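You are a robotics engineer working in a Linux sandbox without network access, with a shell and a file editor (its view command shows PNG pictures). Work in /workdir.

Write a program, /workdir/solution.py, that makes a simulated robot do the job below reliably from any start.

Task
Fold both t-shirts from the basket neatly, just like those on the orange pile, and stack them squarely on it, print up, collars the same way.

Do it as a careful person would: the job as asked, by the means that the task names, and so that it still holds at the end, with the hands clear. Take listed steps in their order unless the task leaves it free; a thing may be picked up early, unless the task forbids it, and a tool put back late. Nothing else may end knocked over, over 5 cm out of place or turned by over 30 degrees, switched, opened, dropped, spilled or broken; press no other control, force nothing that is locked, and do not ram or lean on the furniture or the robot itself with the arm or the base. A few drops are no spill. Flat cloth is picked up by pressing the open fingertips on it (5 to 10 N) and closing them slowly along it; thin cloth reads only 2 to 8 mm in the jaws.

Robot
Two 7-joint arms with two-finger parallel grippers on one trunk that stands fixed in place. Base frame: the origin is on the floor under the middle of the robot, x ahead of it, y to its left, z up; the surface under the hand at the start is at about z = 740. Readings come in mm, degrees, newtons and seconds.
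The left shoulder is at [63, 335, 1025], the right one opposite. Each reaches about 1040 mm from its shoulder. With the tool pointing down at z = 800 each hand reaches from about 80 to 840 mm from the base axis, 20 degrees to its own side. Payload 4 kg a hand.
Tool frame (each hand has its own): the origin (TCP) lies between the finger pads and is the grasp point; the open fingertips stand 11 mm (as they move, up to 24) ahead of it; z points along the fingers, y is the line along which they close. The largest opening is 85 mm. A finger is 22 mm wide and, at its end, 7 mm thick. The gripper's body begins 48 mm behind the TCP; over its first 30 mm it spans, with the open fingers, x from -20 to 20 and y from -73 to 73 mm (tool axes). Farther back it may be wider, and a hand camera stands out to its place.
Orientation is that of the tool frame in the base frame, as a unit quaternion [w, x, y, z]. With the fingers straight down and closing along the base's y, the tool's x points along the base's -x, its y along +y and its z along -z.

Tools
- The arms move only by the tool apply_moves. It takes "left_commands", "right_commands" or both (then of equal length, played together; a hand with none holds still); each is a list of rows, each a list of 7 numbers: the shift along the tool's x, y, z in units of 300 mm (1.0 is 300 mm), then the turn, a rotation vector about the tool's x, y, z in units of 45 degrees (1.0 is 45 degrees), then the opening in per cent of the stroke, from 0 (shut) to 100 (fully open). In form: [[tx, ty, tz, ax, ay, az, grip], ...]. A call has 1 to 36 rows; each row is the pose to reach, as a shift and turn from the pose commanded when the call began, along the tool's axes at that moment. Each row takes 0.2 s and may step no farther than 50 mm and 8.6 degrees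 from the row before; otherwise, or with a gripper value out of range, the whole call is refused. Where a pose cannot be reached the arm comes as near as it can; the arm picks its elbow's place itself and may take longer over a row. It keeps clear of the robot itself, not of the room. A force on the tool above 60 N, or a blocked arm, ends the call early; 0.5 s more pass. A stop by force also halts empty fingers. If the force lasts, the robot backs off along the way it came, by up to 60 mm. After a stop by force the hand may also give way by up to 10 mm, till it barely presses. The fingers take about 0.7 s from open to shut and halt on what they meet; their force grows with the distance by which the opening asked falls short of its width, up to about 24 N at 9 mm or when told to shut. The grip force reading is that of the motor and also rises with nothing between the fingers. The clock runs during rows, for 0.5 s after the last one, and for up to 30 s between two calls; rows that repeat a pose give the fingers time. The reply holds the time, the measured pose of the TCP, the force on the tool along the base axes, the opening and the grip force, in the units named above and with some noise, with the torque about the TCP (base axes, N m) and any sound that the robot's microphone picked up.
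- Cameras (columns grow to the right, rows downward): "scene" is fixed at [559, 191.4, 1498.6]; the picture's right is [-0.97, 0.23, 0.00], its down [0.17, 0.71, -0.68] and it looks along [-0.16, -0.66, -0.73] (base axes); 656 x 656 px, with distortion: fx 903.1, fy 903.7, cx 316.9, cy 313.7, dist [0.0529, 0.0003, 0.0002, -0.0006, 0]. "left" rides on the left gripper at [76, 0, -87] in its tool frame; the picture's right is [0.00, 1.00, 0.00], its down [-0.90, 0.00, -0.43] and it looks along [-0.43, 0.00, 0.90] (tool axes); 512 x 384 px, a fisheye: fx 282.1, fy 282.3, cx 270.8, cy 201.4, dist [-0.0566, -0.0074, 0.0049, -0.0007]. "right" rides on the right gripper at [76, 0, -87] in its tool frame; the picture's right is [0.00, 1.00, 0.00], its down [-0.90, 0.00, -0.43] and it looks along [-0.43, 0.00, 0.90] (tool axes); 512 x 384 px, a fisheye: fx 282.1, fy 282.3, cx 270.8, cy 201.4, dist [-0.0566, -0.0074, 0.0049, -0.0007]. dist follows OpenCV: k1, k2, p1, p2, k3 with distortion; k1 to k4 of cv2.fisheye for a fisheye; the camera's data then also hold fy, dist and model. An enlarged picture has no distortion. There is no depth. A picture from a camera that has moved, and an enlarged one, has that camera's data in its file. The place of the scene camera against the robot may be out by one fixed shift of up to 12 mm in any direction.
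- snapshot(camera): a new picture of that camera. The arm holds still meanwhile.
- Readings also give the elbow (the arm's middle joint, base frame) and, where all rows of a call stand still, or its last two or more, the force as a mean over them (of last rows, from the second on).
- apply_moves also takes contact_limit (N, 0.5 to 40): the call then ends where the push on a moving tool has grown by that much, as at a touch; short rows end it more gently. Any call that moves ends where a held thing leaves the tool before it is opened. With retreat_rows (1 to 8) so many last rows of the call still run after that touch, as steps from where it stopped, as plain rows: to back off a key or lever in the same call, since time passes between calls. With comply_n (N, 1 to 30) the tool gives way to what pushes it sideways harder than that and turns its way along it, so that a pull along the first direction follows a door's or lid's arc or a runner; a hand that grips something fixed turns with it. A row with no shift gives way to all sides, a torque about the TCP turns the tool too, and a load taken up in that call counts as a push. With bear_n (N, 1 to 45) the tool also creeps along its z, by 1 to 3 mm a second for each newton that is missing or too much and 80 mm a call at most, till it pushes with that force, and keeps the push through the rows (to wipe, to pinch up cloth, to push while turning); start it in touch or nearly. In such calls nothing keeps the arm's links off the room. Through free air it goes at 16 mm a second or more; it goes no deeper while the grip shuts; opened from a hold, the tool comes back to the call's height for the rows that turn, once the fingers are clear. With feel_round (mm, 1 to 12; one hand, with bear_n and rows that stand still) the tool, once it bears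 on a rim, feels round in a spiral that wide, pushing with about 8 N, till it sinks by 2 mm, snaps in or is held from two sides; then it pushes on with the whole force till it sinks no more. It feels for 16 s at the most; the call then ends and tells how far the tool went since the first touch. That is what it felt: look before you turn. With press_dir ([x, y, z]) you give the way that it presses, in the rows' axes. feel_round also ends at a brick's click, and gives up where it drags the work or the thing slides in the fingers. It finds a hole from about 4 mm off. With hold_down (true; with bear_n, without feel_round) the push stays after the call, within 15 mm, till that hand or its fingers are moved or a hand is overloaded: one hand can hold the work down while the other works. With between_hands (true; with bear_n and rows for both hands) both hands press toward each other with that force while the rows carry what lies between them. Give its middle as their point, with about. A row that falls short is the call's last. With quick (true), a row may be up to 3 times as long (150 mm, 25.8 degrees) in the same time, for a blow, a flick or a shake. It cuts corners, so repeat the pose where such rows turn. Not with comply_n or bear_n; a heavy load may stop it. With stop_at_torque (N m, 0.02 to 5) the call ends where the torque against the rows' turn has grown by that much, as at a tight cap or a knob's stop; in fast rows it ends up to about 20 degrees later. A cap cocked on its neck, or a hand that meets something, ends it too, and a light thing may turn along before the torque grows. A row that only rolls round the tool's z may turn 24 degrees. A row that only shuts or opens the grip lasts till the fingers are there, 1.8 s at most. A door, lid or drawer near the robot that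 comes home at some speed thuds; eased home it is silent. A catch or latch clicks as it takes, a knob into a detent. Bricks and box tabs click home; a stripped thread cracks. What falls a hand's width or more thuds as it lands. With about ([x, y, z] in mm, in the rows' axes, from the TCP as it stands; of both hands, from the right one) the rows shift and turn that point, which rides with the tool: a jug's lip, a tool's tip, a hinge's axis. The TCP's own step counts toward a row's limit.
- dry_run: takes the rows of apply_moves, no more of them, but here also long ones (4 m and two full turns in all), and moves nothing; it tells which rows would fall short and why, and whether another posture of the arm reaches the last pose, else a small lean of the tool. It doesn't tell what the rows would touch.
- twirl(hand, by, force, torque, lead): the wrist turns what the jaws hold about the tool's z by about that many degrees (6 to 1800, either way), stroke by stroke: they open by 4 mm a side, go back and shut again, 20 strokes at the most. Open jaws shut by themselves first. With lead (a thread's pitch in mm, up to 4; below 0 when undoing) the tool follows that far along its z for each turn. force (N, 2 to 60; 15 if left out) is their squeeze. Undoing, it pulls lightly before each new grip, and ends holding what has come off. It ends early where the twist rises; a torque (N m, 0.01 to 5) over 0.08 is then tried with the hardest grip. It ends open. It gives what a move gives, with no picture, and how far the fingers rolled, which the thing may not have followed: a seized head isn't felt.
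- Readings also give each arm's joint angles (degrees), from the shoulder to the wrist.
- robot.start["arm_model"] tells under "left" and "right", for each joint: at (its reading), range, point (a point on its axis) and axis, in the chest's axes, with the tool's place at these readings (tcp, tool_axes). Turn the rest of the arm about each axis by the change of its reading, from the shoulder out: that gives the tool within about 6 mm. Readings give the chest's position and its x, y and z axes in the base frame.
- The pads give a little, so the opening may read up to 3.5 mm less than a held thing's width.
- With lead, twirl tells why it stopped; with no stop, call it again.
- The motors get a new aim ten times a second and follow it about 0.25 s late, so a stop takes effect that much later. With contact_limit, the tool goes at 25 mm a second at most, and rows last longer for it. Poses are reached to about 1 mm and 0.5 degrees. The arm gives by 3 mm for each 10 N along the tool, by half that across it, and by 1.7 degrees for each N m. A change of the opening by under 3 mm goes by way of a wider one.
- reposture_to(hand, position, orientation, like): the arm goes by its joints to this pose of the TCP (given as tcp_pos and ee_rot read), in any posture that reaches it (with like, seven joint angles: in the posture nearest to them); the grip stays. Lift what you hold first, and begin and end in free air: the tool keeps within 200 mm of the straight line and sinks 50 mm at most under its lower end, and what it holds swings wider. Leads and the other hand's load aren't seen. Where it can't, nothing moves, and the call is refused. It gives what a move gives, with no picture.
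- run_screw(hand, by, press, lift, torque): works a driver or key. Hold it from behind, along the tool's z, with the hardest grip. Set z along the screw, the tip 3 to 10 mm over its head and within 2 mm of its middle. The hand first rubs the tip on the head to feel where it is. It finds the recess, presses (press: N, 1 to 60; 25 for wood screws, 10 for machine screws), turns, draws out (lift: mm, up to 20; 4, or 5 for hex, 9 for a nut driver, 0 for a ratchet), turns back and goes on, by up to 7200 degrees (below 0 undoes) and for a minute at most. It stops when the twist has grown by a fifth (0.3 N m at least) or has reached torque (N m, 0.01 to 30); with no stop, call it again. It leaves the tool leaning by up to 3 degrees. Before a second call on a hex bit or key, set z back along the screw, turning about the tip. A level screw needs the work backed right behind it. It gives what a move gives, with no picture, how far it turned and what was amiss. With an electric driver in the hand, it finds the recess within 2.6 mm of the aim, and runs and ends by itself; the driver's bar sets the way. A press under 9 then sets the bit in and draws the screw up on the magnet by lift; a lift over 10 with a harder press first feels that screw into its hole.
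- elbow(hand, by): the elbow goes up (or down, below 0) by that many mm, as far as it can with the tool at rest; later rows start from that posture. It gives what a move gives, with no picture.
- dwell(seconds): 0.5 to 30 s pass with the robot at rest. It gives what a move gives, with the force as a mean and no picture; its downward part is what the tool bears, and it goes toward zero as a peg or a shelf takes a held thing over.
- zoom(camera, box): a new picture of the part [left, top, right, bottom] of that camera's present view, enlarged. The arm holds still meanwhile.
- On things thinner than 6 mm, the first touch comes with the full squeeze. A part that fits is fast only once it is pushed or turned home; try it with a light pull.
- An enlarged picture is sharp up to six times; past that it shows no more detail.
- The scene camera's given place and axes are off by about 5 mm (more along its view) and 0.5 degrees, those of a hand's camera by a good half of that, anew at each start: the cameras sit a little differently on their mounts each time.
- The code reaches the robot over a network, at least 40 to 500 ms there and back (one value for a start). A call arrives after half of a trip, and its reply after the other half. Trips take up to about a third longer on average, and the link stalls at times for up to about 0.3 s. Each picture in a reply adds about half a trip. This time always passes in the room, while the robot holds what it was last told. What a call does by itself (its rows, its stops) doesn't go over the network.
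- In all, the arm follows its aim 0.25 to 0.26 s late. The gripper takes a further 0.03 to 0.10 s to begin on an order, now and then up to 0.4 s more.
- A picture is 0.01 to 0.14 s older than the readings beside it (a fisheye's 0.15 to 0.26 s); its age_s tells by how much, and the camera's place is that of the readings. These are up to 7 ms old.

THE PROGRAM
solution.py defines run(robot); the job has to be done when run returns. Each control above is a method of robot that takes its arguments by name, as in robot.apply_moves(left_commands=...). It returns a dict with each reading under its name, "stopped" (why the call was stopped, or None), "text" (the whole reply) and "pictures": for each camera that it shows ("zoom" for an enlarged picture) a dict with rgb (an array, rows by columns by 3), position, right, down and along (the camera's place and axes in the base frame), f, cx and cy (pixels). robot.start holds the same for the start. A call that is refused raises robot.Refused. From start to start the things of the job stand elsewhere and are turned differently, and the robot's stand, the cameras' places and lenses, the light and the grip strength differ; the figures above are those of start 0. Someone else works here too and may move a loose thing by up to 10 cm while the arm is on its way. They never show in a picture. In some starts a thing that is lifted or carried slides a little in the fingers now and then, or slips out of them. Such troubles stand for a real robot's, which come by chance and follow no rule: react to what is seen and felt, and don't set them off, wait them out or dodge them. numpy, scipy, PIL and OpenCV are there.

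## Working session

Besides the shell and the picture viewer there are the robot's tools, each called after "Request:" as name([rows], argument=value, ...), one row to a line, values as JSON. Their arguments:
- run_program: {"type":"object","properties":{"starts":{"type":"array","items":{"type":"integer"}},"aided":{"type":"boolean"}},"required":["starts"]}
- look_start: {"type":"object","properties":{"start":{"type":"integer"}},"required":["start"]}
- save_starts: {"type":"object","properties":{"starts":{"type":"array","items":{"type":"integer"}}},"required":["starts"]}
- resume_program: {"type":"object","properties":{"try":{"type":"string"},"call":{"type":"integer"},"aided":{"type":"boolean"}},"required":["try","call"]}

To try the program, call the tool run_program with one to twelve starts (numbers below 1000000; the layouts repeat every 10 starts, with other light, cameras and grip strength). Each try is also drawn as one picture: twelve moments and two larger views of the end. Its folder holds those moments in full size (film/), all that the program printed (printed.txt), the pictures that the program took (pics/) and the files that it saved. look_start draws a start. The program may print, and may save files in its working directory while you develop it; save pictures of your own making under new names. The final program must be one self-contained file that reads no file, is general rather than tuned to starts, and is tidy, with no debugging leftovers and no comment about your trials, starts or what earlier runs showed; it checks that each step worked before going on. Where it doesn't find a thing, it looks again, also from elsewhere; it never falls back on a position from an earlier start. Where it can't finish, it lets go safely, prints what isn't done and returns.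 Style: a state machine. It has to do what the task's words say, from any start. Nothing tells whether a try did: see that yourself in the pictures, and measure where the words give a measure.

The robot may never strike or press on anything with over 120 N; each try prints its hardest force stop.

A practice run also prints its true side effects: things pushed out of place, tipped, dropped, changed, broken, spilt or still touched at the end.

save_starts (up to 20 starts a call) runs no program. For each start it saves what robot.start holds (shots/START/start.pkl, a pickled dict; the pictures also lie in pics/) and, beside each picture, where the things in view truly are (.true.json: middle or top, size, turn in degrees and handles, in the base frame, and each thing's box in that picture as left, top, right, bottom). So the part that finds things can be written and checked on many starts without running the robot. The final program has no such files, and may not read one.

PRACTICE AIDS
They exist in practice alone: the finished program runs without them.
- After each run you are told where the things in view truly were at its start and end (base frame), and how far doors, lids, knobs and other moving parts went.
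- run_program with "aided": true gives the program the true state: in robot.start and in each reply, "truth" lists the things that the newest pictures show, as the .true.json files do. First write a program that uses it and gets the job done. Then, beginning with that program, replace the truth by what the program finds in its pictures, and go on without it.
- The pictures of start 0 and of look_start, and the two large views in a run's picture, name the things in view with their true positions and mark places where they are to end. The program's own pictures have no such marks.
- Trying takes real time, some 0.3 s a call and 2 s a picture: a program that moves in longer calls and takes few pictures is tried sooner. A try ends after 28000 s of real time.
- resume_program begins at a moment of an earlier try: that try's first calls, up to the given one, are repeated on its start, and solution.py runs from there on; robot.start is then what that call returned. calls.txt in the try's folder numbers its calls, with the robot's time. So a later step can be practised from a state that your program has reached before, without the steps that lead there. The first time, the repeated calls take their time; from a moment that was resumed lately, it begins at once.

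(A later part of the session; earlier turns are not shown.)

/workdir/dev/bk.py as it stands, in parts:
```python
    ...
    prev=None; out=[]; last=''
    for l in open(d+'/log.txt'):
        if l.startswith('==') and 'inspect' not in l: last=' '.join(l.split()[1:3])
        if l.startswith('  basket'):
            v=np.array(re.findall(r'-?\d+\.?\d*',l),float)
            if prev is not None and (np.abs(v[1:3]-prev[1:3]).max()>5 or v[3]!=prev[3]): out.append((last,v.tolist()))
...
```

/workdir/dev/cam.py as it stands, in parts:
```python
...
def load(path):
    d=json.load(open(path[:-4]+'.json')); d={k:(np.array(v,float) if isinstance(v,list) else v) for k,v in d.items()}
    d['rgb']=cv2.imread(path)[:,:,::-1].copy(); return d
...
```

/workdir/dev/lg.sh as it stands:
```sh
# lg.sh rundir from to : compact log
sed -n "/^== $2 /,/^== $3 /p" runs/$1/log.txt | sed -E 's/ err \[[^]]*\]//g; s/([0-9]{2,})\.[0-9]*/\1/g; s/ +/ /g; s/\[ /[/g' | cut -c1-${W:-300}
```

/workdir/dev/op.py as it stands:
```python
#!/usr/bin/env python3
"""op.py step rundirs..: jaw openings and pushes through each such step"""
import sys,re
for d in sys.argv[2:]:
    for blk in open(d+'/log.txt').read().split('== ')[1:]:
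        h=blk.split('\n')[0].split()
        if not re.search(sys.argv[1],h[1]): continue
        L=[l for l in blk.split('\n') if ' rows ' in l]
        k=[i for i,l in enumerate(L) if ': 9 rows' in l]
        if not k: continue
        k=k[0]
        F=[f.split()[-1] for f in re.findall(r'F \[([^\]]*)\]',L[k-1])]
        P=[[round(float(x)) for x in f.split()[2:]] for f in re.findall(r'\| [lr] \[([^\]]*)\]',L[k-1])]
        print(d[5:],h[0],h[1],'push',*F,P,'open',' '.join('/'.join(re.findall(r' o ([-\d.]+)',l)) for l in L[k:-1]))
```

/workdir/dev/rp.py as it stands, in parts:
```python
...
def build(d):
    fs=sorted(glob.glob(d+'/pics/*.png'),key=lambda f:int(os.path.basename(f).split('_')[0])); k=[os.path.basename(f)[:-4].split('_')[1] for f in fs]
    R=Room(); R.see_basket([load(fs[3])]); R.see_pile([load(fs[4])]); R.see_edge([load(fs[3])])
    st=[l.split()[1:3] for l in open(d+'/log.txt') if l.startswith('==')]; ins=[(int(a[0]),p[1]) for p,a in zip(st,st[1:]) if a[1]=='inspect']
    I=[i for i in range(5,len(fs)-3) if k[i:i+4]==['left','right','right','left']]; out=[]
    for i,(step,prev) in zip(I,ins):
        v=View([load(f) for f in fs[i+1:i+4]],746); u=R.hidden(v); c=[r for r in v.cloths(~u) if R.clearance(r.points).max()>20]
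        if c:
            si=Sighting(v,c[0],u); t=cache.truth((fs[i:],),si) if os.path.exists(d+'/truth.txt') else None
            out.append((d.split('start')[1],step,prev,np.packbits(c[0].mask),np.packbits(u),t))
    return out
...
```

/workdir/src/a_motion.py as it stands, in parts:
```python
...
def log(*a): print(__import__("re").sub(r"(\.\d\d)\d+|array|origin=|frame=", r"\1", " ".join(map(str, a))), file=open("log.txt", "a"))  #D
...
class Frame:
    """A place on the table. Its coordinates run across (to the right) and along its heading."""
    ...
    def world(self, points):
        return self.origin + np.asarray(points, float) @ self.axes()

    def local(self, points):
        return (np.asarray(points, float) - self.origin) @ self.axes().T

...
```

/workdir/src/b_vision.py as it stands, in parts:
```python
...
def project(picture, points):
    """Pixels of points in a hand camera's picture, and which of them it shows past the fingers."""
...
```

View /workdir/view/a.png

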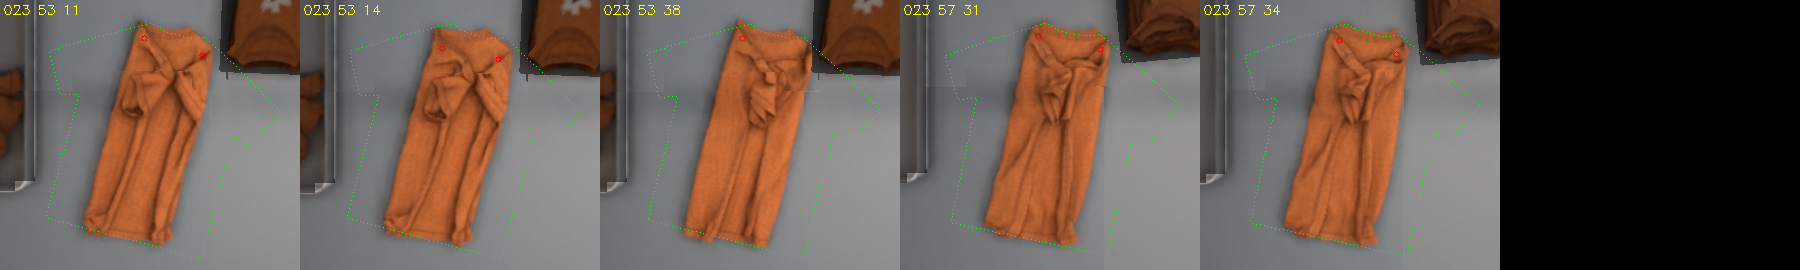

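```bash
cd /workdir && grep -n "def fold_in_half" -A14 src_ctx4/c_job.py; W=260 sh dev/lg.sh 023_start53 12 13; W=260 sh dev/lg.sh 023_start57 32 33
```

```text
396:    def fold_in_half(self):
397-        """Draws the strip within easy reach and lays its collar end on its hem, which turns the print up."""
398-        strip = self.shirt
399-
400-        def plan(drag):
401-            frame, grips, paths = Frame(strip.world([0, drag]), strip.angle), {}, {}
402-            for hand, side in SIDE.items():
403-                inward, yaw = strip.way(-side * 15, 0), strip.angle + 90
404-                grips[hand] = Grip(strip.world([side * 62, 390]), strip.angle, 44, lean=inward)
405-                drawn = pose(frame.world([side * 63, 388]), TABLE + 30, yaw, inward)
406-                last = pose(frame.world([side * 63, 36]), TABLE + 24, yaw, inward + strip.way(0, 30))
407-                paths[hand] = [pose(strip.world([side * 63, 396]), TABLE + 25, yaw, inward), drawn, *arc(drawn, last, 110, 8)]
408-            return grips, paths, frame
409-
410-        farthest = np.clip(strip.origin[0] - max(690, self.room.edge + 360), 15, 220)
== 12 fold_in_half t=299 real=1281
 plan 0.7 0.7 Frame(([722, -58]), angle=176) {'left': (([508, 50]), 165, ([435, -3., -8.])), 'right': (([473, -67]), 165, ([255, 7., 25]))}
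 307: travel 8.7s/8 right [455 -61 877 255 6.7 24 38 ] [20 24 0. 114 -40 34 -93] [21, 23, 2.3, 114, -40, 34, -91] 
 312: travel 5.2s/5 left [489 55 875 435 -3. -7.9 38 ] [27 34 0. 88 -10 57 -97] [27, 34, 0.5, 88, -10, 57, -96] 
 314: 3 rows 1.5s/3 | l [489 55 807 435 -2.9 -7.9] o 38 F [0.2 -1.3 -0.5] E [301 211 1349] d-2 | r [454 -62 808 255 6.4 24] o 37 F [0.1 0.2 -0.4] E [278 -279 1380] d-4
 317: 2 rows 3.2s/45 | l [488 55 748 435 -2.9 -7.9] o 38 F [-0.2 0.4 -0.2] E [332 201 1320] d1 | r [458 -59 749 255 6.4 24] o 37 F [0.4 0.5 -0.5] E [343 -300 1338] d4
 318: 3 rows 1.5s/30 | l [490 55 743 435 -2.5 -7.9] o 38 F [-0.3 0.7 5.8] E [333 198 1318] d-1 | r [459 -59 746 255 7. 25 ] o 37 F [0.2 0. 8.1] E [349 -310 1333] d1
 321: 9 rows 2.7s/66 | l [507 51 750 435 -2.9 -7.7] o 0.0 F [-0.1 0.9 0. ] E [340 197 1311] d-1 | r [473 -66 753 255 6.6 24] o 2.0 F [0. -0.1 -0.6] E [336 -294 1339] d2
SETBACK a hand has no cloth
== 13 recover t=321 real=1442
== 32 fold_in_half t=764 real=3198
 plan 1.0 1.0 Frame(([682, 21]), angle=179) {'left': (([456, 122]), 168, ([438, -2., -4.])), 'right': (([429, -2.]), 168, ([258, 6., 27]))}
 773: travel 9.1s/7 left [437 126 874 438 -1.5 -4.1 38 ] [25 26 0. 103 -6. 51 -100] [26, 25, 2.0, 103, -6.5, 51, -98] 
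 777: travel 4.1s/3 right [410 2.9 877 258 5.8 27 38 ] [29 23 0. 117 -47 29 -92] [28, 22, -0.6, 117, -46, 28, -91] 
 778: 3 rows 1.3s/1 | l [437 126 805 438 -1.5 -3.9] o 38 F [-0.2 0.3 0. ] E [268 236 1382] d-1 | r [411 2.9 808 258 5.8 27] o 38 F [0.3 0. 0.8] E [273 -254 1377] d2
 781: 2 rows 3.2s/21 | l [438 125 746 438 -1.5 -4. ] o 38 F [0.3 0.4 0.8] E [303 223 1349] d1 | r [412 2.6 751 258 6. 27] o 38 F [-0.4 0.2 0.6] E [359 -308 1316] d5
 783: 3 rows 1.3s/16 | l [439 124 742 438 -1.1 -4.1] o 38 F [-0.3 0.9 7. ] E [302 219 1349] d-1 | r [413 3.1 746 258 6.3 27] o 38 F [-0.6 -0.2 6.9] E [372 -319 1304] d2
 785: 9 rows 2.7s/42 | l [455 123 750 438 -1.6 -4.2] o 1.7 F [-0.2 0.1 0.7] E [310 225 1346] d5 | r [429 -2.5 753 258 5.9 27] o 0.0 F [0.7 0.4 0.4] E [348 -287 1332] d1
SETBACK a hand has no cloth
== 33 recover t=786 real=3292
```

```bash
cd /workdir && W=420 sh dev/lg.sh 023_start51 12 13 | tail -12; W=420 sh dev/lg.sh 023_start52 29 30 | tail -9;  W=300 sh dev/lg.sh 023_start52 14 16
```

```text
 plan 0.6 0.6 Frame(([680, 5.2]), angle=201) {'left': (([406, -35]), 201, ([291, 12, -32])), 'right': (([443, -146]), 201, ([291, -7., 17]))}
 294: travel 8.5s/10 right [424 -152 876 291 -6.7 16 38 ] [12 25 0. 107 -22 53 -66] [12, 25, 1.5, 107, -23, 53, -64] 
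 300: travel 6.4s/11 left [388 -43 878 291 12 -31 38 ] [37 21 0. 125 -77 17 103] [34, 21, -3.5, 124, -75, 16, 102] 
 302: 3 rows 1.5s/3 | l [389 -43 810 291 12 -31] o 38 F [-0.3 -0.5 -0.7] E [227 184 1385] d-20 | r [424 -152 807 291 -6.9 16] o 37 F [1.2 -0.9 0.3] E [285 -293 1377] d-1
 305: 2 rows 3.0s/32 | l [389 -43 752 291 12 -31] o 38 F [-0.5 0. 0.3] E [253 125 1337] d-1 | r [425 -151 749 291 -6.8 16] o 37 F [1.1 0. 0.2] E [329 -293 1345] d2
 306: 3 rows 1.3s/25 | l [389 -43 747 291 12 -31] o 38 F [-1. 1.7 7.1] E [258 120 1331] d6 | r [425 -151 744 291 -6.3 16] o 38 F [-0.2 0.9 7.4] E [334 -297 1346] d-1
 309: 9 rows 3.0s/84 | l [406 -35 754 291 12 -31] o 2.3 F [-0.2 -0.5 -0.7] E [267 136 1338] d2 | r [442 -145 752 291 -6.7 16] o 2.0 F [0.3 0. 0.6] E [330 -288 1343] d1
 314: 15 rows 5.4s/82 | l [519 10 867 291 -9.9 -28] o 2.3 F [-0.6 -0.2 0.5] E [472 424 1003] d-21 | r [567 -99 868 291 -17 20] o 2.0 F [-0.1 0.4 0.5] E [386 -281 1287] d1
 glance 0.97 [5.4 0.2] -0.94
 318: 6 rows 3.1s/46 | l [527 14 863 291 -10 -29 ] o 2.3 F [0.3 -0.8 -0.5] E [469 374 933] d-5 | r [596 -87 855 291 -16 20] o 2.0 F [0.3 0.3 1.4] E [404 -273 1262] d-31 left hand out of reach, approached as far as the arm can: row 1 (row 1: joint 7 at its end (1 is at the shoulder); short by 24 mm and 1.0 degrees)
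SETBACK a move fell short
== 13 recover t=318 real=1601
 739: 3 rows 1.5s/2 | l [387 50 810 291 9.9 -29] o 38 F [1.3 -0.2 -0.5] E [255 272 1395] d-13 | r [434 -62 806 291 -6.7 15] o 37 F [0.4 -0.1 0.1] E [288 -238 1364] d1
 742: 2 rows 3.1s/12 | l [388 48 752 291 10 -29] o 38 F [-0.3 0.1 0. ] E [297 203 1347] d-23 | r [433 -62 749 291 -6.7 15] o 37 F [-0.5 -0.3 0.9] E [325 -232 1335] d-1
 743: 3 rows 1.3s/10 | l [388 48 747 291 10 -29] o 38 F [-0.5 0.7 6.7] E [300 193 1344] d-2 | r [435 -61 744 291 -6.2 15] o 38 F [1. -0.9 7.4] E [332 -230 1335] d0
 746: 9 rows 3.0s/56 | l [404 57 754 291 10 -29] o 2.6 F [-0.2 -0.2 0.4] E [304 214 1349] d-2 | r [450 -56 752 291 -6.6 15] o 2.6 F [-0.6 -0.6 0.5] E [331 -233 1333] d-6
 751: 15 rows 4.8s/64 | l [506 100 867 291 -11 -27 ] o 2.0 F [-0.1 0.7 -1.7] E [452 471 966] d192 | r [552 -17 868 291 -16 19] o 2.6 F [0.1 0.6 -0.7] E [378 -240 1285] d-1
 glance 0.85 [22 -12] 3.72
 753: 7 rows 2.1s/16 | l [514 105 864 291 -11 -26] o 2.2 F [-0.1 -0.5 -0.8] E [458 424 919] d-18 | r [575 -3.3 860 291 -15 19] o 2.6 F [0.4 0.1 -0.1] E [389 -231 1264] d-42 left hand out of reach, approached as far as the arm can: row 1 (row 1: joint 6, 7 at its end (1 is at the shoulder); short by 16 mm and 1.0 degrees)
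SETBACK a move fell short
== 30 recover t=754 real=3354
== 14 stack t=353 real=1668
 357: travel 5.0s/4 right [430 -277 1050 0. 10 0. 85] [10 1. 0. 101 2. 68 -10] [10, 1.2, 0.7, 101, 1.8, 67, -10] 
 361: travel 3.1s/3 left [489 337 1090 0. 15 0. 85 ] [-1. 4. 0. 92 -0. 69 1.] [-2.5, 4.1, -1.3, 91, -0.1, 69, 1.3] 
 363: travel 2.9s/3 left [590 77 1060 0. 15 0. 85 ] [30 28 0. 65 8. 74 -31] [28, 28, -1.1, 64, 8.1, 74, -30] 
 bundle (Frame(([610, 74]), angle=17), ([173, 209]), ([576, 60])) 5.62
 plan 0.2 0.2 Frame(([425, 304]), angle=20) {'left': (([649, 141]), 18, ([108, 6., -18])), 'right': (([679, 47]), 2, ([272, -0., 22]))}
 371: travel 7.9s/7 left [675 148 873 107 5.8 -17 56 ] [8. 46 0. 69 -20 59 -106] [8.9, 45, 2.5, 68, -21, 59, -105] 
 377: travel 5.8s/7 right [708 49 873 271 -0.5 21 59] [21 66 0. 26 -21 81 -107] [21, 66, 0.6, 25, -21, 81, -107] 
 379: 3 rows 1.5s/2 | l [676 148 804 108 5.8 -17] o 56 F [-0.1 -0.4 -0.1] E [382 290 1290] d1 | r [707 49 803 271 -0.5 21] o 59 F [-0.4 0. -0.4] E [427 -191 1178] d1
 382: 2 rows 2.9s/24 | l [678 147 747 108 5.8 -18 ] o 56 F [-0.1 -0.5 2. ] E [403 291 1265] d-1 | r [709 49 747 271 -0.4 21] o 59 F [-0.5 0. 2.9] E [433 -191 1154] d-1
 383: 3 rows 1.3s/14 | l [676 146 744 108 5.5 -18] o 58 F [-1.5 -0.1 8.3] E [405 292 1262] d-0 | r [708 49 745 271 -0.6 21] o 60 F [-1.5 0.3 9.5] E [434 -190 1150] d-1
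 386: 9 rows 2.7s/50 | l [649 141 753 108 5.8 -18 ] o 6.6 F [0.5 0.3 0.8] E [389 290 1283] d0 | r [679 47 754 271 -0.4 21] o 4.1 F [-0.6 0. 1. ] E [420 -191 1194] d2
 388: 8 rows 2.3s/32 | l [512 98 1009 107 6.4 -17] o 6.5 F [0.1 -1.2 -0.6] E [191 293 1424] d2 | r [545 -2.9 1005 272 -2.7 20] o 4.1 F [0.3 1.2 -2. ] E [275 -245 1376] d-1
 391: 7 rows 2.8s/24 | l [419 358 1005 110 6.4 -16] o 6.5 F [0.6 -1. 0.6] E [116 344 1440] d-1 | r [460 260 1005 275 -1. 21] o 4.1 F [0.3 0.3 -0.6] E [262 -102 1317] d1
 glance 0.29 [417 -178] -22
 glance 0.73 [-1.7 4.3] -3.52
 395: 12 rows 3.9s/44 | l [558 411 802 110 -22 -25] o 6.5 F [0.4 -2. -0.4] E [422 432 1212] d-2 | r [596 312 802 274 1.6 33] o 4.1 F [-0.5 1.4 -0.2] E [372 -82 1167] d-0
 398: 10 rows 3.1s/34 | l [591 428 903 110 -14 -21] o 84 F [0. 0.7 -0.7] E [388 433 1267] d8 | r [623 302 919 275 6.2 37] o 84 F [-0.1 0.5 -0.7] E [359 -110 1225] d-0
== 15 check_pile t=398 real=1929
 405: travel 6.9s/6 right [430 -277 1050 0. 10 0. 85] [10 1. 0. 101 2. 68 -10] [8.2, 1.4, -1.3, 100, 1.9, 67, -10] 
 410: travel 5.3s/6 left [489 337 1090 0. 15 0. 85 ] [-1. 4. 0. 92 -0. 69 1.] [-3.3, 4.2, -2.0, 91, -0.1, 69, 1.3] 
 top [4.6 11] 17 [-107 -115] [89 111]
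== 16 inspect t=410 real=1945
```

```bash
cd /workdir && python3 dev/op.py 'stack' runs/02[0-3]_start* | cut -c1-150; cat dev/fake.py | head -120
```

```text
020_start20 16 stack push 8.1 10.3 [[745, 91, 0, -21], [746, 271, 0, 21]] open 7.0/6.5 6.4/6.2 6.4/6.2 6.4/6.2
020_start20 31 stack push 10.4 11. [[747, 86, -1, -21], [745, 266, 1, 21]] open 6.7/4.5 6.5/4.5 6.5/4.5 6.2/4.5
020_start21 16 stack push 9.6 4.5 [[746, 104, 5, -20], [743, 284, -5, 20]] open 4.8/5.3 4.8/4.7 4.8/4.7 4.8/4.7
020_start21 35 stack push 10.2 9.5 [[745, 103, 5, -20], [746, 283, -5, 20]] open 5.9/6.3 5.3/5.9 5.3/5.9 5.3/5.9
020_start22 16 stack push 6.7 5.5 [[744, 113, 6, -16], [755, 293, 8, 26]] open 5.2/3.4 5.2/3.4 5.2/3.4 5.0/3.4
020_start22 39 stack push 10.4 8.1 [[745, 112, 7, -19], [752, 292, 5, 23]] open 6.0/4.7 6.0/4.5 6.0/4.5 5.3/4.5
020_start23 16 stack push 4.7 8.2 [[758, 77, 18, -27], [750, 77, 9, 29]] open 4.5/4.8 3.8/4.8 3.8/4.8 3.8/4.8
020_start23 43 stack push 9.5 11.1 [[746, 93, 1, -21], [746, 273, -2, 21]] open 6.5/7.1 6.5/6.6 6.5/6.6 6.5/6.6
020_start27 14 stack push 9. 10.4 [[745, 82, -3, -20], [747, 262, 3, 21]] open 7.2/6.8 7.2/6.5 7.2/6.5 7.2/6.5
020_start27 37 stack push 11.5 9.4 [[745, 80, -4, -20], [746, 260, 3, 20]] open 7.3/6.9 7.3/6.9 7.3/6.9 7.3/6.1
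020_start29 16 stack push 8.4 8.7 [[744, 104, 3, -14], [752, 284, 2, 27]] open 6.8/3.4 6.2/3.4 6.2/3.4 6.2/3.4
020_start29 33 stack push 12.4 9. [[746, 99, 2, -17], [748, 279, -1, 25]] open 6.4/6.6 6.0/6.6 6.0/6.6 6.0/6.6
021_start33 20 stack push 12.7 7.4 [[748, 92, 0, -21], [744, 273, -1, 21]] open 4.5/7.3 4.5/7.3 4.5/7.3 4.5/6.8
021_start38 14 stack push 11. 10.9 [[745, 109, 6, -18], [746, 289, -7, 21]] open 6.0/6.1 6.0/5.0 6.0/5.0 6.0/5.0
022_start42 33 stack push 10.4 8.5 [[746, 102, 4, -20], [746, 282, -4, 20]] open 7.6/6.2 7.4/4.8 7.4/4.8 6.9/4.8
022_start43 14 stack push 9.8 9.3 [[752, 84, 3, -26], [745, 265, 1, 16]] open 4.1/5.4 4.1/5.4 4.1/5.4 4.1/4.9
022_start43 31 stack push 8.6 6.6 [[754, 85, 5, -34], [746, 85, 2, 22]] open 4.7/5.0 4.0/5.0 4.0/5.0 4.0/4.7
022_start44 24 stack push 8.8 5.2 [[745, 108, 6, -18], [750, 288, 3, 24]] open 6.2/3.5 6.0/3.5 6.0/3.5 5.3/3.5
022_start44 43 stack push 9.8 10.1 [[743, 103, 2, -9], [748, 283, -8, 32]] open 6.4/6.8 6.4/6.8 6.4/6.8 6.1/6.8
022_start45 20 stack push 9.5 8.7 [[746, 98, 3, -21], [745, 278, -3, 21]] open 7.5/7.5 7.5/6.8 7.5/6.8 7.4/6.8
022_start45 37 stack push 8.8 10. [[746, 105, 5, -20], [746, 285, -6, 20]] open 4.8/7.6 4.6/7.2 4.6/7.2 4.6/7.2
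022_start46 27 stack push 10.9 9.9 [[746, 100, 4, -21], [747, 280, -4, 21]] open 6.2/4.8 6.1/4.4 6.1/4.4 6.1/4.4
022_start46 44 stack push 11.1 8. [[746, 102, 4, -20], [745, 282, -4, 20]] open 6.9/6.6 6.9/5.8 6.9/5.8 6.9/5.8
022_start48 22 stack push 9.6 8.7 [[745, 104, 5, -20], [746, 284, -5, 20]] open 4.2/6.2 4.2/6.2 4.2/6.2 4.2/5.1
023_start50 19 stack push 8.7 9.9 [[746, 95, 2, -21], [747, 275, -2, 21]] open 7.8/5.9 7.8/5.3 7.8/5.3 7.8/5.3
023_start50 36 stack push 8.7 10.6 [[746, 90, 0, -21], [747, 270, 0, 21]] open 8.2/6.0 7.6/6.0 7.6/5.9 7.1/5.9
023_start51 15 stack push 7.7 9.2 [[744, 107, 6, -20], [746, 288, -6, 20]] open 4.3/6.4 4.3/6.4 4.3/6.4 4.1/6.4
023_start51 32 stack push 11.2 8.2 [[746, 106, 6, -20], [745, 286, -6, 20]] open 4.6/6.1 4.6/6.1 4.6/6.1 4.7/6.1
023_start52 14 stack push 8.3 9.5 [[744, 108, 6, -18], [745, 272, -1, 22]] open 6.6/4.1 6.5/4.1 6.5/4.1 6.5/4.1
023_start53 44 stack push 8.5 7.3 [[749, 114, 16, -30], [746, 62, 10, 18]] open 6.8/5.7 6.8/5.7 6.8/5.7 6.4/5.7
023_start57 14 stack push 8.3 8.9 [[748, 92, 1, -31], [747, 88, 0, 25]] open 5.3/6.0 4.7/5.2 4.7/5.2 4.7/4.7
023_start57 40 stack push 6.8 7.9 [[745, 103, 4, -21], [745, 259, 3, 18]] open 7.0/6.6 7.0/6.6 7.0/6.6 7.0/6.3
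023_start59 23 stack push 9.7 10.3 [[746, 95, 1, -21], [747, 274, -2, 21]] open 4.0/3.5
023_start59 25 stack push 11.2 12.8 [[746, 94, 1, -20], [746, 273, -1, 21]] open 6.2/3.3
023_start59 27 stack push 10.7 8.8 [[746, 109, 6, -19], [747, 281, -4, 21]] open 7.0/4.3 6.4/4.3 6.4/4.3 6.4/4.3
import sys,os,json,glob,time; sys.path[:0]=['/workdir','/workdir/dev']
import solution as S; from solution import *
LAY=[(460,-475,386,256,24),(605,-424,521,285,22),(618,-322,520,342,21),(519,-426,423,188,-3),(561,-373,490,315,2),(456,-479,407,216,20),(517,-425,457,284,15),(462,-368,354,250,6),(612,-424,517,270,11),(614,-323,555,379,16)]
import pickle; MODEL=pickle.load(open('/workdir/shots/5/start.pkl','rb'))['arm_model']
class Fake:
    class Refused(Exception): pass
    def __init__(s,n,flip):
        bx,by,px,py,ph=LAY[n]; s.B=Frame(np.array([bx,by],float),0); s.P=Frame(np.array([px,py],float),ph); s.edge=bx-274
        s.p={'left':np.array([376.,-11,1031]),'right':np.array([402.,-400,1047])}; s.R={h:np.diag([-1.,1,-1]) for h in HANDS}; s.o={h:85 for h in HANDS}
        s.q={}; s.gap=999; s.ups=0; s.t=0; s.inb=[120,-120]; s.shape=None; s.logo=None; s.top=782; s.flip=flip; s.start=s.rep(arm_model=MODEL); s.start['chest position']=[0,0,1025]
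    def rep(s,**k):
        r=dict(time_s=s.t,stopped=None,text='',**k)
        for h in HANDS:
            x,y,z,w=Rotation.from_matrix(s.R[h]).as_quat()
            r.update({h+'_tcp_pos':s.p[h].tolist(),h+'_ee_rot':[w,x,y,z],h+'_opening':max(s.o[h],5),h+'_ft_force':[0,0,0]})
            a=Arms.__new__(Arms); a.reply=r; b,_,q=arm_shape(h,a.measured(h,0,0)); s.q.setdefault(h,q[0]); r[h+'_elbow']=s.ik(h,s.p[h],s.R[h]).tolist(); r[h+'_joint angles']=s.q[h].tolist()
        return r
    def ik(s,h,p,R):
        m=MODEL[h]; turns=np.radians(s.q[h]-m['at'])
        for _ in range(3):
            P=np.vstack([m['point'],m['tcp']])+[0,0,1025]; A=np.vstack([m['axis'],m['tool_axes']])
            for j,a in enumerate(turns):
                T=Rotation.from_rotvec(a*A[j]).as_matrix().T; P[j:],A[j:]=P[j]+(P[j:]-P[j])@T,A[j:]@T
            turns+=np.linalg.pinv(np.c_[np.cross(A[:7],P[7]-P[:7]),A[:7]].T)@np.r_[p-P[7],Rotation.from_matrix(R@A[7:]).as_rotvec()]
        s.q[h]=np.degrees(turns)+m['at']; s.gap=min(s.gap,P[3][1]-s.B.origin[1]+165); return P[3]
    def apply_moves(s,**k):
        for h in HANDS:
            c=k.get(h+'_commands')
            if c is None: continue
            c=np.array(c); assert len(c)<=36
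            d=length(np.diff(np.vstack([np.zeros(3),c[:,:3]*300]),axis=0)).max(); r=Rotation.from_rotvec(np.vstack([np.zeros(3),c[:,3:6]*45]),degrees=True)
            a=np.degrees((r[:-1].inv()*r[1:]).magnitude().max()); q=3 if k.get('quick') else 1; assert d<=50*q and a<=8.6*q,(d,a)
            for i in range(len(c)): s.ik(h,s.p[h]+s.R[h]@c[i,:3]*300,s.R[h]@r[i+1].as_matrix())
            s.p[h]=s.p[h]+s.R[h]@c[-1,:3]*300; s.R[h]=s.R[h]@r[-1].as_matrix(); s.o[h]=c[-1,6]*.85; n=len(c)
        s.t+=.2*n+.8; return s.rep()
    def reposture_to(s,hand,position,orientation,like):
        w,x,y,z=orientation; s.p[hand]=np.array(position); s.R[hand]=Rotation.from_quat([x,y,z,w]).as_matrix(); s.t+=3; s.q.pop(hand); return s.rep()
    def zoom(s,camera,box): return s.rep(pictures={'zoom':s.snapshot(camera)['pictures'][camera]})
    def elbow(s,hand,by):
        if abs(s.q[hand][5])>15: s.q.pop(hand)
        s.ups+=1; return s.rep()
    def dwell(s,seconds): return s.rep()
    def snapshot(s,camera):
        if camera=='scene': return s.rep(pictures={camera:None})
        R=s.R[camera]; pic=dict(position=s.p[camera]+R@[76,0,-87],right=R[:,1],down=R@[-.903,0,-.43],along=R@[-.43,0,.903],f=282,fy=282,cx=270,cy=201,dist=[0,0,0,0],model='fisheye')
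        v,u=np.indices((384,512)); x,y=(u-270)/282,(v-201)/282; th=np.hypot(x,y)+1e-9
        ray=(np.sin(th)/th*x)[...,None]*pic['right']+(np.sin(th)/th*y)[...,None]*pic['down']+np.cos(th)[...,None]*pic['along']
        at=lambda z:(pic['position']+ray*((z-pic['position'][2])/np.minimum(ray[...,2],-1e-3))[...,None])[...,:2]
        im=np.zeros((384,512,3),'u1')+np.array([130,140,145],'u1'); T=at(740); O=(190,100,40)
        im[(T[...,0]<s.edge+14)&(T[...,0]>s.edge)]=(170,150,110)
        for a in s.inb:
            q=s.B.local(at(750)); im[(length(q-[0,a])<85)|(box_distance(q-[-np.sign(a)*55,a*.55],(45,60))<0)]=O
        if s.shape: im[s.shape(at(746))<0]=O
        if s.logo is not None: im[length(at(746)-s.logo)<45]=(220,220,230); im[length(at(746)-s.logo)<15]=(60,150,230)
        im[np.abs(box_distance(s.B.local(at(790)),(274,494)))<3]=230
        im[box_distance(s.P.local(at(s.top)),(180,212))<0]=O; im[length(s.P.local(at(s.top))-[0,-33])<45]=(220,220,230); im[length(s.P.local(at(s.top))-[0,-33])<15]=(60,150,230)
        pic['rgb']=im; return s.rep(pictures={camera:pic})
import types
OLD=types.ModuleType('old'); sys.modules['old']=OLD; exec(open('/workdir/src_ctx2/a_motion.py').read()+open('/workdir/src_ctx2/b_vision.py').read(),OLD.__dict__); Lie=OLD.Lie
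orig=S.Job.let_go
def let_go(job,ways,*a,**k):
    f=job.robot; A={h:job.arms.aim[h][:2].copy() for h in ways}; n=job.last.__name__; f.logo=None
    if n in('fetch','draw_out'):
        if n=='fetch': f.inb.remove(min(f.inb,key=lambda a:length(f.B.world([0,a])-job.held[0])))
        (h,p),=A.items(); F=Frame(p,heading(-ways[h])); Rg=OLD.Region.mirrored([(10,-20),(60,100),(90,330),(8,490)]); f.shape=lambda q:Rg(F.local(q))
        if n=='fetch' and len(f.inb)==1 and not os.environ.get('T'):
            F=Frame(F.origin,F.angle+90); F=Frame(F.world([205,-320]),F.angle); f.shape=Lie(F,-90,-240).distance; f.logo=F.world([0,288]) if f.flip<2 else None
    elif n=='stretch':
        d=heading(A['right']-A['left']); F=Frame(0,d+51); F.origin=A['left']-20*unit(d)-F.way(-160,0); L=Lie(F,-51,-100.7); f.shape=L.distance
        if os.environ.get('T'): F=Frame((A['left']+A['right'])/2,d-90); F=Frame(F.world([0,-310]),F.angle); f.shape=Lie(F,90,330).distance
        if f.flip: f.logo=F.world([0,288])
    elif n=='turn_aside':
        F=Frame((A['left']+A['right'])/2,heading(A['left']-A['right'])+(90 if job.hold.tail==0 else -90)); F=Frame(F.world([0,-job.hold.along]),F.angle)
        f.shape=(Lie(F,-90,-100) if job.hold.tail==0 else Lie(F,90,270)).distance; f.logo=F.world([0,288 if job.hold.tail==0 else 215]) if job.hold.print_up else None
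    elif n.startswith('spread'):
        F=Frame((A['left']+A['right'])/2,heading(A['left']-A['right'])+90); f.F=Frame(F.world([0,-job.hold.along]),F.angle); f.shape=Lie(f.F).distance; f.k=0
        if f.flip==2: f.logo=f.F.world([0,288]); f.flip=0
    elif n=='fold_side':
        f.k+=1; f.shape=Lie(f.F,0,84).distance if f.k==1 else lambda q:box_distance(f.F.local(q)-[0,215],(170,430))
    elif n=='fold_in_half':
        F=Frame((A["left"]+A["right"])/2,heading(-ways["left"])); f.shape=lambda q:box_distance(F.local(q)-[0,70],(178,215)); f.logo=F.world([0,103])
    else: f.shape=None; f.top+=21
    return orig(job,ways,*a,**k)
S.Job.let_go=let_go
if __name__=='__main__':
  for a in sys.argv[1:]:
    n,flip=int(a[0]),int(a[1]); d=f'/tmp/fake{a}'; os.system(f'rm -rf {d}; mkdir {d}'); os.chdir(d); S.TRACE.clear(); S.LIMIT=1e9; S.T0=time.time(); S.SHIRTS=int(a[2]) if len(a)>2 else 1; S.MOST_STEPS=24*S.SHIRTS
    print(a,end=' '); f=Fake(n,flip); S.run(f); print('   wall gap',round(f.gap),'ups',f.ups)
```

```bash
cd /workdir; ls runs | head -40 | tr '\n' ' '; grep -n "37[0-9]\.\|38[0-9]\." runs/023_start52/calls.txt; python3 dev/op.py 'first' runs/023_start5[012] | cut -c1-150
```

```text
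002_start1 003_start0 004_start0 004_start5 005_start5 006_start5 007_start5 008_start5 009_start5 010_start5 011_start5 012_start5 013_start5 014_start5 015_start5 016_start0 016_start1 016_start10 016_start11 016_start2 016_start3 016_start4 016_start5 016_start6 016_start7 016_start8 016_start9 017_start0 017_start1 017_start2 017_start3 017_start4 017_start6 018_start0 018_start1 018_start2 018_start3 018_start7 018_start9 019_start5 134:134 371.8 s reposture_to
135:135 377.6 s reposture_to
136:136 379.1 s apply_moves
137:137 382.0 s apply_moves
138:138 383.3 s apply_moves
139:139 386.0 s apply_moves
140:140 388.3 s apply_moves
023_start50 13 fold_first_side push 5.7 6.1 [[741, 454, 0, 0], [743, 378, 12, 4]] open 3.1/3.3 3.1/2.8
023_start50 30 fold_first_side push 7.3 5. [[742, 433, 0, 0], [743, 373, 12, 3]] open 2.8/2.3 2.8/2.3
023_start51 8 fold_first_side push 6.7 4.2 [[743, 438, 0, -8], [745, 393, 21, 14]] open 4.0/2.8 4.0/2.8
023_start51 26 fold_first_side push 7. 4.6 [[742, 438, 2, -3], [745, 393, 21, 15]] open 3.1/3.0 2.8/2.9
023_start52 8 fold_first_side push 6.3 5.8 [[743, 418, -1, -5], [747, 393, 28, 20]] open 3.1/3.2 3.1/2.8
023_start52 25 fold_first_side push 7.5 6. [[741, 411, 4, 1], [747, 396, 28, 22]] open 2.8/4.0 2.8/3.4
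```

```bash
cd /workdir && cat dev/bz.py; cat dev/tr.py; python3 dev/tr.py runs/023_start5[2379] | cut -c1-250; W=300 sh dev/lg.sh 023_start53 44 50 | grep -v travel
```

```text
#!/usr/bin/env python3
"""bz.py rundirs.. : the close look before each stack and the zoom after it"""
import sys,glob,os,cv2,numpy as np
out=[]
n=lambda f:int(os.path.basename(f).split('_')[0])
for d in sys.argv[1:]:
    fs=sorted(glob.glob(d+'/pics/*_left.png')+glob.glob(d+'/pics/*_right.png')+glob.glob(d+'/pics/*_zoom.png'),key=n)
    for i,f in enumerate(fs):
        if 'zoom' in f and i>5:
            a=cv2.imread(fs[i-4]); z=cv2.imread(f)
            m=((a[...,2].astype(int)-a[...,0])>70).astype('u1'); m[:,:150]=0; m[:,390:]=0; m[290:]=0
            k,l,s,c=cv2.connectedComponentsWithStats(m); j=1+s[1:,4].argmax()
            a=cv2.resize(cv2.getRectSubPix(a,(190,190),tuple(map(float,c[j]))),(310,310),interpolation=cv2.INTER_CUBIC)
            h=z.shape[0]; z=cv2.resize(z[int(h*.2):int(h*.96),int(h*.12):int(h*.88)],(310,310),interpolation=cv2.INTER_AREA)
            cv2.putText(a,d.split('start')[1]+f' {n(f)}',(3,14),0,.5,(0,255,255)); out.append(np.hstack([a,z]))
while len(out)%3: out.append(out[0]*0)
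cv2.imwrite('view/a.png',np.vstack([np.hstack(out[i:i+3]) for i in range(0,len(out),3)]))
#!/usr/bin/env python3
"""tr.py rundirs..: true bundles (on the table and on the pile) in the pile's frame"""
import sys,ast,numpy as np,cv2
for d in sys.argv[1:]:
    T=[ast.literal_eval(l[l.index('{'):]) for l in open(d+'/truth.txt')]
    P=max((t for t in T[::-1] if t['name'].startswith('folded')),key=lambda t:t['centre'][2]); a=np.radians(P['yaw']+90)
    A=np.array([[np.sin(a),-np.cos(a)],[np.cos(a),np.sin(a)]]); loc=lambda p:np.c_[(np.atleast_2d(p)[:,:2]-P['centre'][:2])@A.T,np.atleast_2d(p)[:,2]].round().astype(int)
    seen=[]
    for t in T[::-1]:
        if 'lies_open' not in t or t['lies_open']>.32 or t['centre'][1]<-200 or t['top_z']>900: continue
        if any(np.linalg.norm(np.subtract(t['centre'],s['centre']))<8 for s in seen): continue
        seen.append(t)
    for t in seen[::-1]:
        c=loc(t['corners']); r=cv2.minAreaRect(c[:,:2].astype('f4')); on=t['centre'][2]>780
        print(d[5:],'PILE ' if on else 'table','open',t['lies_open'],'box',*sorted(int(v) for v in r[1]),'z',int(t['centre'][2]),'top',int(t['top_z']),*(['turn',round((r[2]+45)%90-45),'mid',loc(t['centre'])[0,:2].tolist(),'neck',loc(t['neck'])[0].tolist(),'hem',loc(t['own_corners'])[:2].tolist(),'tips',loc(t['own_corners'])[2:,:2].tolist()] if on else []))
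023_start52 table open 0.3 box 168 247 z 772 top 890
023_start52 table open 0.26 box 172 201 z 755 top 780
023_start52 table open 0.3 box 168 248 z 771 top 887
023_start52 table open 0.28 box 169 222 z 755 top 781
023_start52 table open 0.28 box 151 311 z 761 top 801
023_start52 PILE  open 0.24 box 161 199 z 803 top 843 turn 12 mid [-18, -20] neck [-7, 86, 783] hem [[-29, 75, 794], [-98, -33, 761]] tips [[-21, -50], [-19, -8]]
023_start53 table open 0.29 box 174 242 z 774 top 892
023_start53 table open 0.26 box 174 203 z 755 top 785
023_start53 PILE  open 0.26 box 184 217 z 799 top 844 turn -10 mid [-37, -15] neck [24, 101, 786] hem [[-26, 52, 783], [-93, 15, 776]] tips [[7, -26], [-22, -12]]
023_start53 table open 0.28 box 104 297 z 760 top 802
023_start57 table open 0.3 box 171 246 z 770 top 881
023_start57 table open 0.26 box 173 210 z 755 top 781
023_start57 table open 0.31 box 174 245 z 769 top 880
023_start57 table open 0.26 box 181 200 z 755 top 781
023_start57 PILE  open 0.26 box 179 199 z 820 top 846 turn -5 mid [-11, -8] neck [24, 99, 816] hem [[-49, 96, 813], [48, 95, 811]] tips [[-4, -58], [20, -15]]
023_start57 PILE  open 0.25 box 174 203 z 794 top 812 turn 1 mid [-7, -9] neck [-1, 86, 798] hem [[-40, 86, 795], [30, 90, 791]] tips [[2, -42], [-16, -15]]
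023_start59 table open 0.29 box 168 241 z 775 top 893
023_start59 table open 0.24 box 170 205 z 755 top 782
023_start59 table open 0.25 box 183 198 z 755 top 784
023_start59 PILE  open 0.25 box 189 196 z 797 top 827 turn -5 mid [-4, -6] neck [17, 91, 802] hem [[-33, 83, 789], [2, 80, 800]] tips [[19, -12], [2, -21]]
== 44 stack t=1084 real=4128
 bundle (Frame(([732, -50]), angle=-8.33), ([180, 212]), ([706, -56])) 10
 plan 0.1 0.1 Frame(([330, 193]), angle=-2.08) {'left': (([796, -15]), 24, ([114, 16, -30])), 'right': (([783, -106]), -28, ([62, 11, 17]))}
 1110: 3 rows 1.7s/1 | l [825 -4.9 808 113 16 -30 ] o 62 F [-0.1 1. 0.5] E [444 244 1168] d2 | r [809 -118 805 61 10 17] o 60 F [-0.1 0.1 -0.1] E [448 -281 1176] d-3
 1113: 2 rows 3.2s/13 | l [827 -6.9 750 113 15 -30 ] o 62 F [-0.9 0.3 1.3] E [459 242 1134] d-1 | r [809 -119 747 61 10 17] o 60 F [0.9 0.6 2.7] E [456 -281 1155] d-3
 1115: 3 rows 1.5s/15 | l [827 -6.8 749 113 15 -30] o 63 F [-2. -0.2 8.5] E [456 244 1132] d2 | r [809 -117 745 61 10 18 ] o 61 F [-1.5 -1. 7.3] E [458 -281 1150] d-3
 1117: 9 rows 2.7s/37 | l [796 -13 756 113 15 -29] o 6.8 F [1. -0.1 1.5] E [442 242 1174] d2 | r [783 -106 753 61 10 17] o 5.7 F [0.8 -0.9 0.9] E [441 -272 1193] d1
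 1120: 9 rows 2.8s/39 | l [655 9.2 1009 113 3. -29 ] o 6.8 F [0.6 -0.6 0.6] E [337 264 1331] d-1 | r [638 -87 1008 61 2.8 23 ] o 5.7 F [-0.3 1.1 -0.4] E [322 -301 1353] d-3
 1123: 10 rows 3.2s/39 | l [345 242 1009 119 3.5 -28] o 6.8 F [-0.1 -1.2 -0.9] E [54 337 1447] d2 | r [342 143 1008 67 1.2 23] o 5.7 F [-0.1 -0.8 -0.6] E [174 -238 1418] d0
 glance 0.85 [-7.4 -9.5] 1.08
 1128: 12 rows 4.7s/52 | l [498 234 801 119 -28 -29] o 6.4 F [-0.1 -0.4 0.4] E [411 359 1256] d0 | r [493 136 802 67 -28 28 ] o 5.7 F [-0.1 -0.2 -0.7] E [423 -194 1186] d-1
 1133: 13 rows 5.0s/47 | l [527 256 896 120 -7.5 -24] o 84 F [-0.5 -0.4 -0.3] E [303 367 1367] d25 | r [527 119 894 68 -13 25] o 85 F [0.8 -0.1 -0.2] E [375 -220 1281] d-11
== 45 check_pile t=1134 real=4413
 top [-14 29] 51 [-141 -112] [87 108 ]
== 46 take_off t=1142 real=4424
 plan 0.0 0.0 Frame(([310, -100]), angle=20) {'left': (([397, 191]), -2, ([268, 0., -1.]))}
 1151: 3 rows 1.5s/1 | l [425 191 861 267 0.2 -1.1] o 60 F [-0.3 0.4 0.1] E [216 283 1412] d-0
 1154: 2 rows 3.2s/8 | l [426 191 801 267 0.3 -1. ] o 60 F [0. -0.4 -0.3] E [260 270 1388] d-1
 1156: 3 rows 1.5s/11 | l [427 191 795 267 0.3 -1. ] o 60 F [-0.6 0.4 0.4] E [262 270 1388] d-0
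 1159: 9 rows 2.7s/24 | l [396 189 812 267 0.2 -1.4] o 4.5 F [-0.7 0.2 -0.4] E [232 272 1405] d-3
 1167: 35 rows 8.2s/69 | l [444 -51 846 290 25 -9.5] o 4.0 F [-0.5 -0.4 0.7] E [154 135 1384] d-3
 1170: 4 rows 3.3s/18 | l [308 -99 757 290 35 -3. ] o 4.0 F [-0.2 0.1 -0.4] E [45 26 1315] d13
 1173: 8 rows 3.0s/14 | l [281 -106 861 290 35 -2.8] o 85 F [-0.1 1.1 -0.2] E [65 105 1381] d1
== 47 inspect t=1174 real=4575
 basket 3.26 Frame(([518, -418]), angle=0)
== 48 stack t=1189 real=4590
```

```bash
cd /workdir && cat > dev/bg.py <<'E'
#!/usr/bin/env python3
"""bg.py rundirs..: ortho view of each bundle before its stack pinch, with the finger tracks"""
import sys,glob,os,re,json,cv2,numpy as np
sys.path.insert(0,'/workdir'); import solution as S
out=[]
for d in sys.argv[1:]:
    calls=[(int(l.split()[0]),float(l.split()[1]),l.split()[3]) for l in open(d+'/calls.txt') if l[0].isdigit()]
    for blk in open(d+'/log.txt').read().split('== ')[1:]:
        h=blk.split('\n')[0].split()
        if h[1]!='stack' or ': 9 rows' not in blk: continue
        t=float(h[2][2:]); k=sum(1 for c in calls if c[1]<=t+.6 and c[2] in('snapshot','zoom'))
        fs=sorted([f for f in glob.glob(d+'/pics/*.png') if int(os.path.basename(f).split('_')[0])>0],key=lambda f:int(os.path.basename(f).split('_')[0]))
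        f=fs[k+1]; p=json.load(open(f[:-3]+'json')); p={a:np.array(b) if isinstance(b,list) else b for a,b in p.items()}; p['rgb']=cv2.imread(f); p.setdefault('f',p.get('fx'))
        nums=lambda s:[float(x) for x in re.findall(r'-?\d+\.?\d*',s)]
        b=nums([l for l in blk.split('\n') if ' bundle ' in l][0]); F=S.Frame(np.array(b[:2]),b[2])
        pl=[l for l in blk.split('\n') if ' plan ' in l][0]; g=np.reshape(nums(pl[pl.index('{'):]),(2,6))
        o=re.findall(r' o ([-\d.]+)',[l for l in blk.split('\n') if ': 9 rows' in l][0])
        s=1.6; v,u=np.indices((400,360)); P=F.world(np.dstack([(u-180)/s,(215-v)/s]))
        im=cv2.remap(p['rgb'],S.project(p,np.dstack([P,np.full(u.shape,746.)]))[0].astype('f4'),None,cv2.INTER_CUBIC)
        for x in g:
            q=F.local(S.Frame(x[:2],x[2]).world([(-11,0),(11,0),(11,56),(-11,56)])); cv2.polylines(im,[np.c_[180+q[:,0]*s,215-q[:,1]*s].astype('i4')],True,(255,255,0))
        cv2.putText(im,d[5:]+' '+h[0]+' '+'/'.join(o),(3,395),0,.5,(0,255,255)); out.append(im)
N=5
while len(out)%N: out.append(out[0]*0)
cv2.imwrite('view/a.png',np.vstack([np.hstack(out[i:i+N]) for i in range(0,len(out),N)]))
E
python3 dev/bg.py runs/023_start* runs/022_start4[34]
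```

```text
(no output)
```

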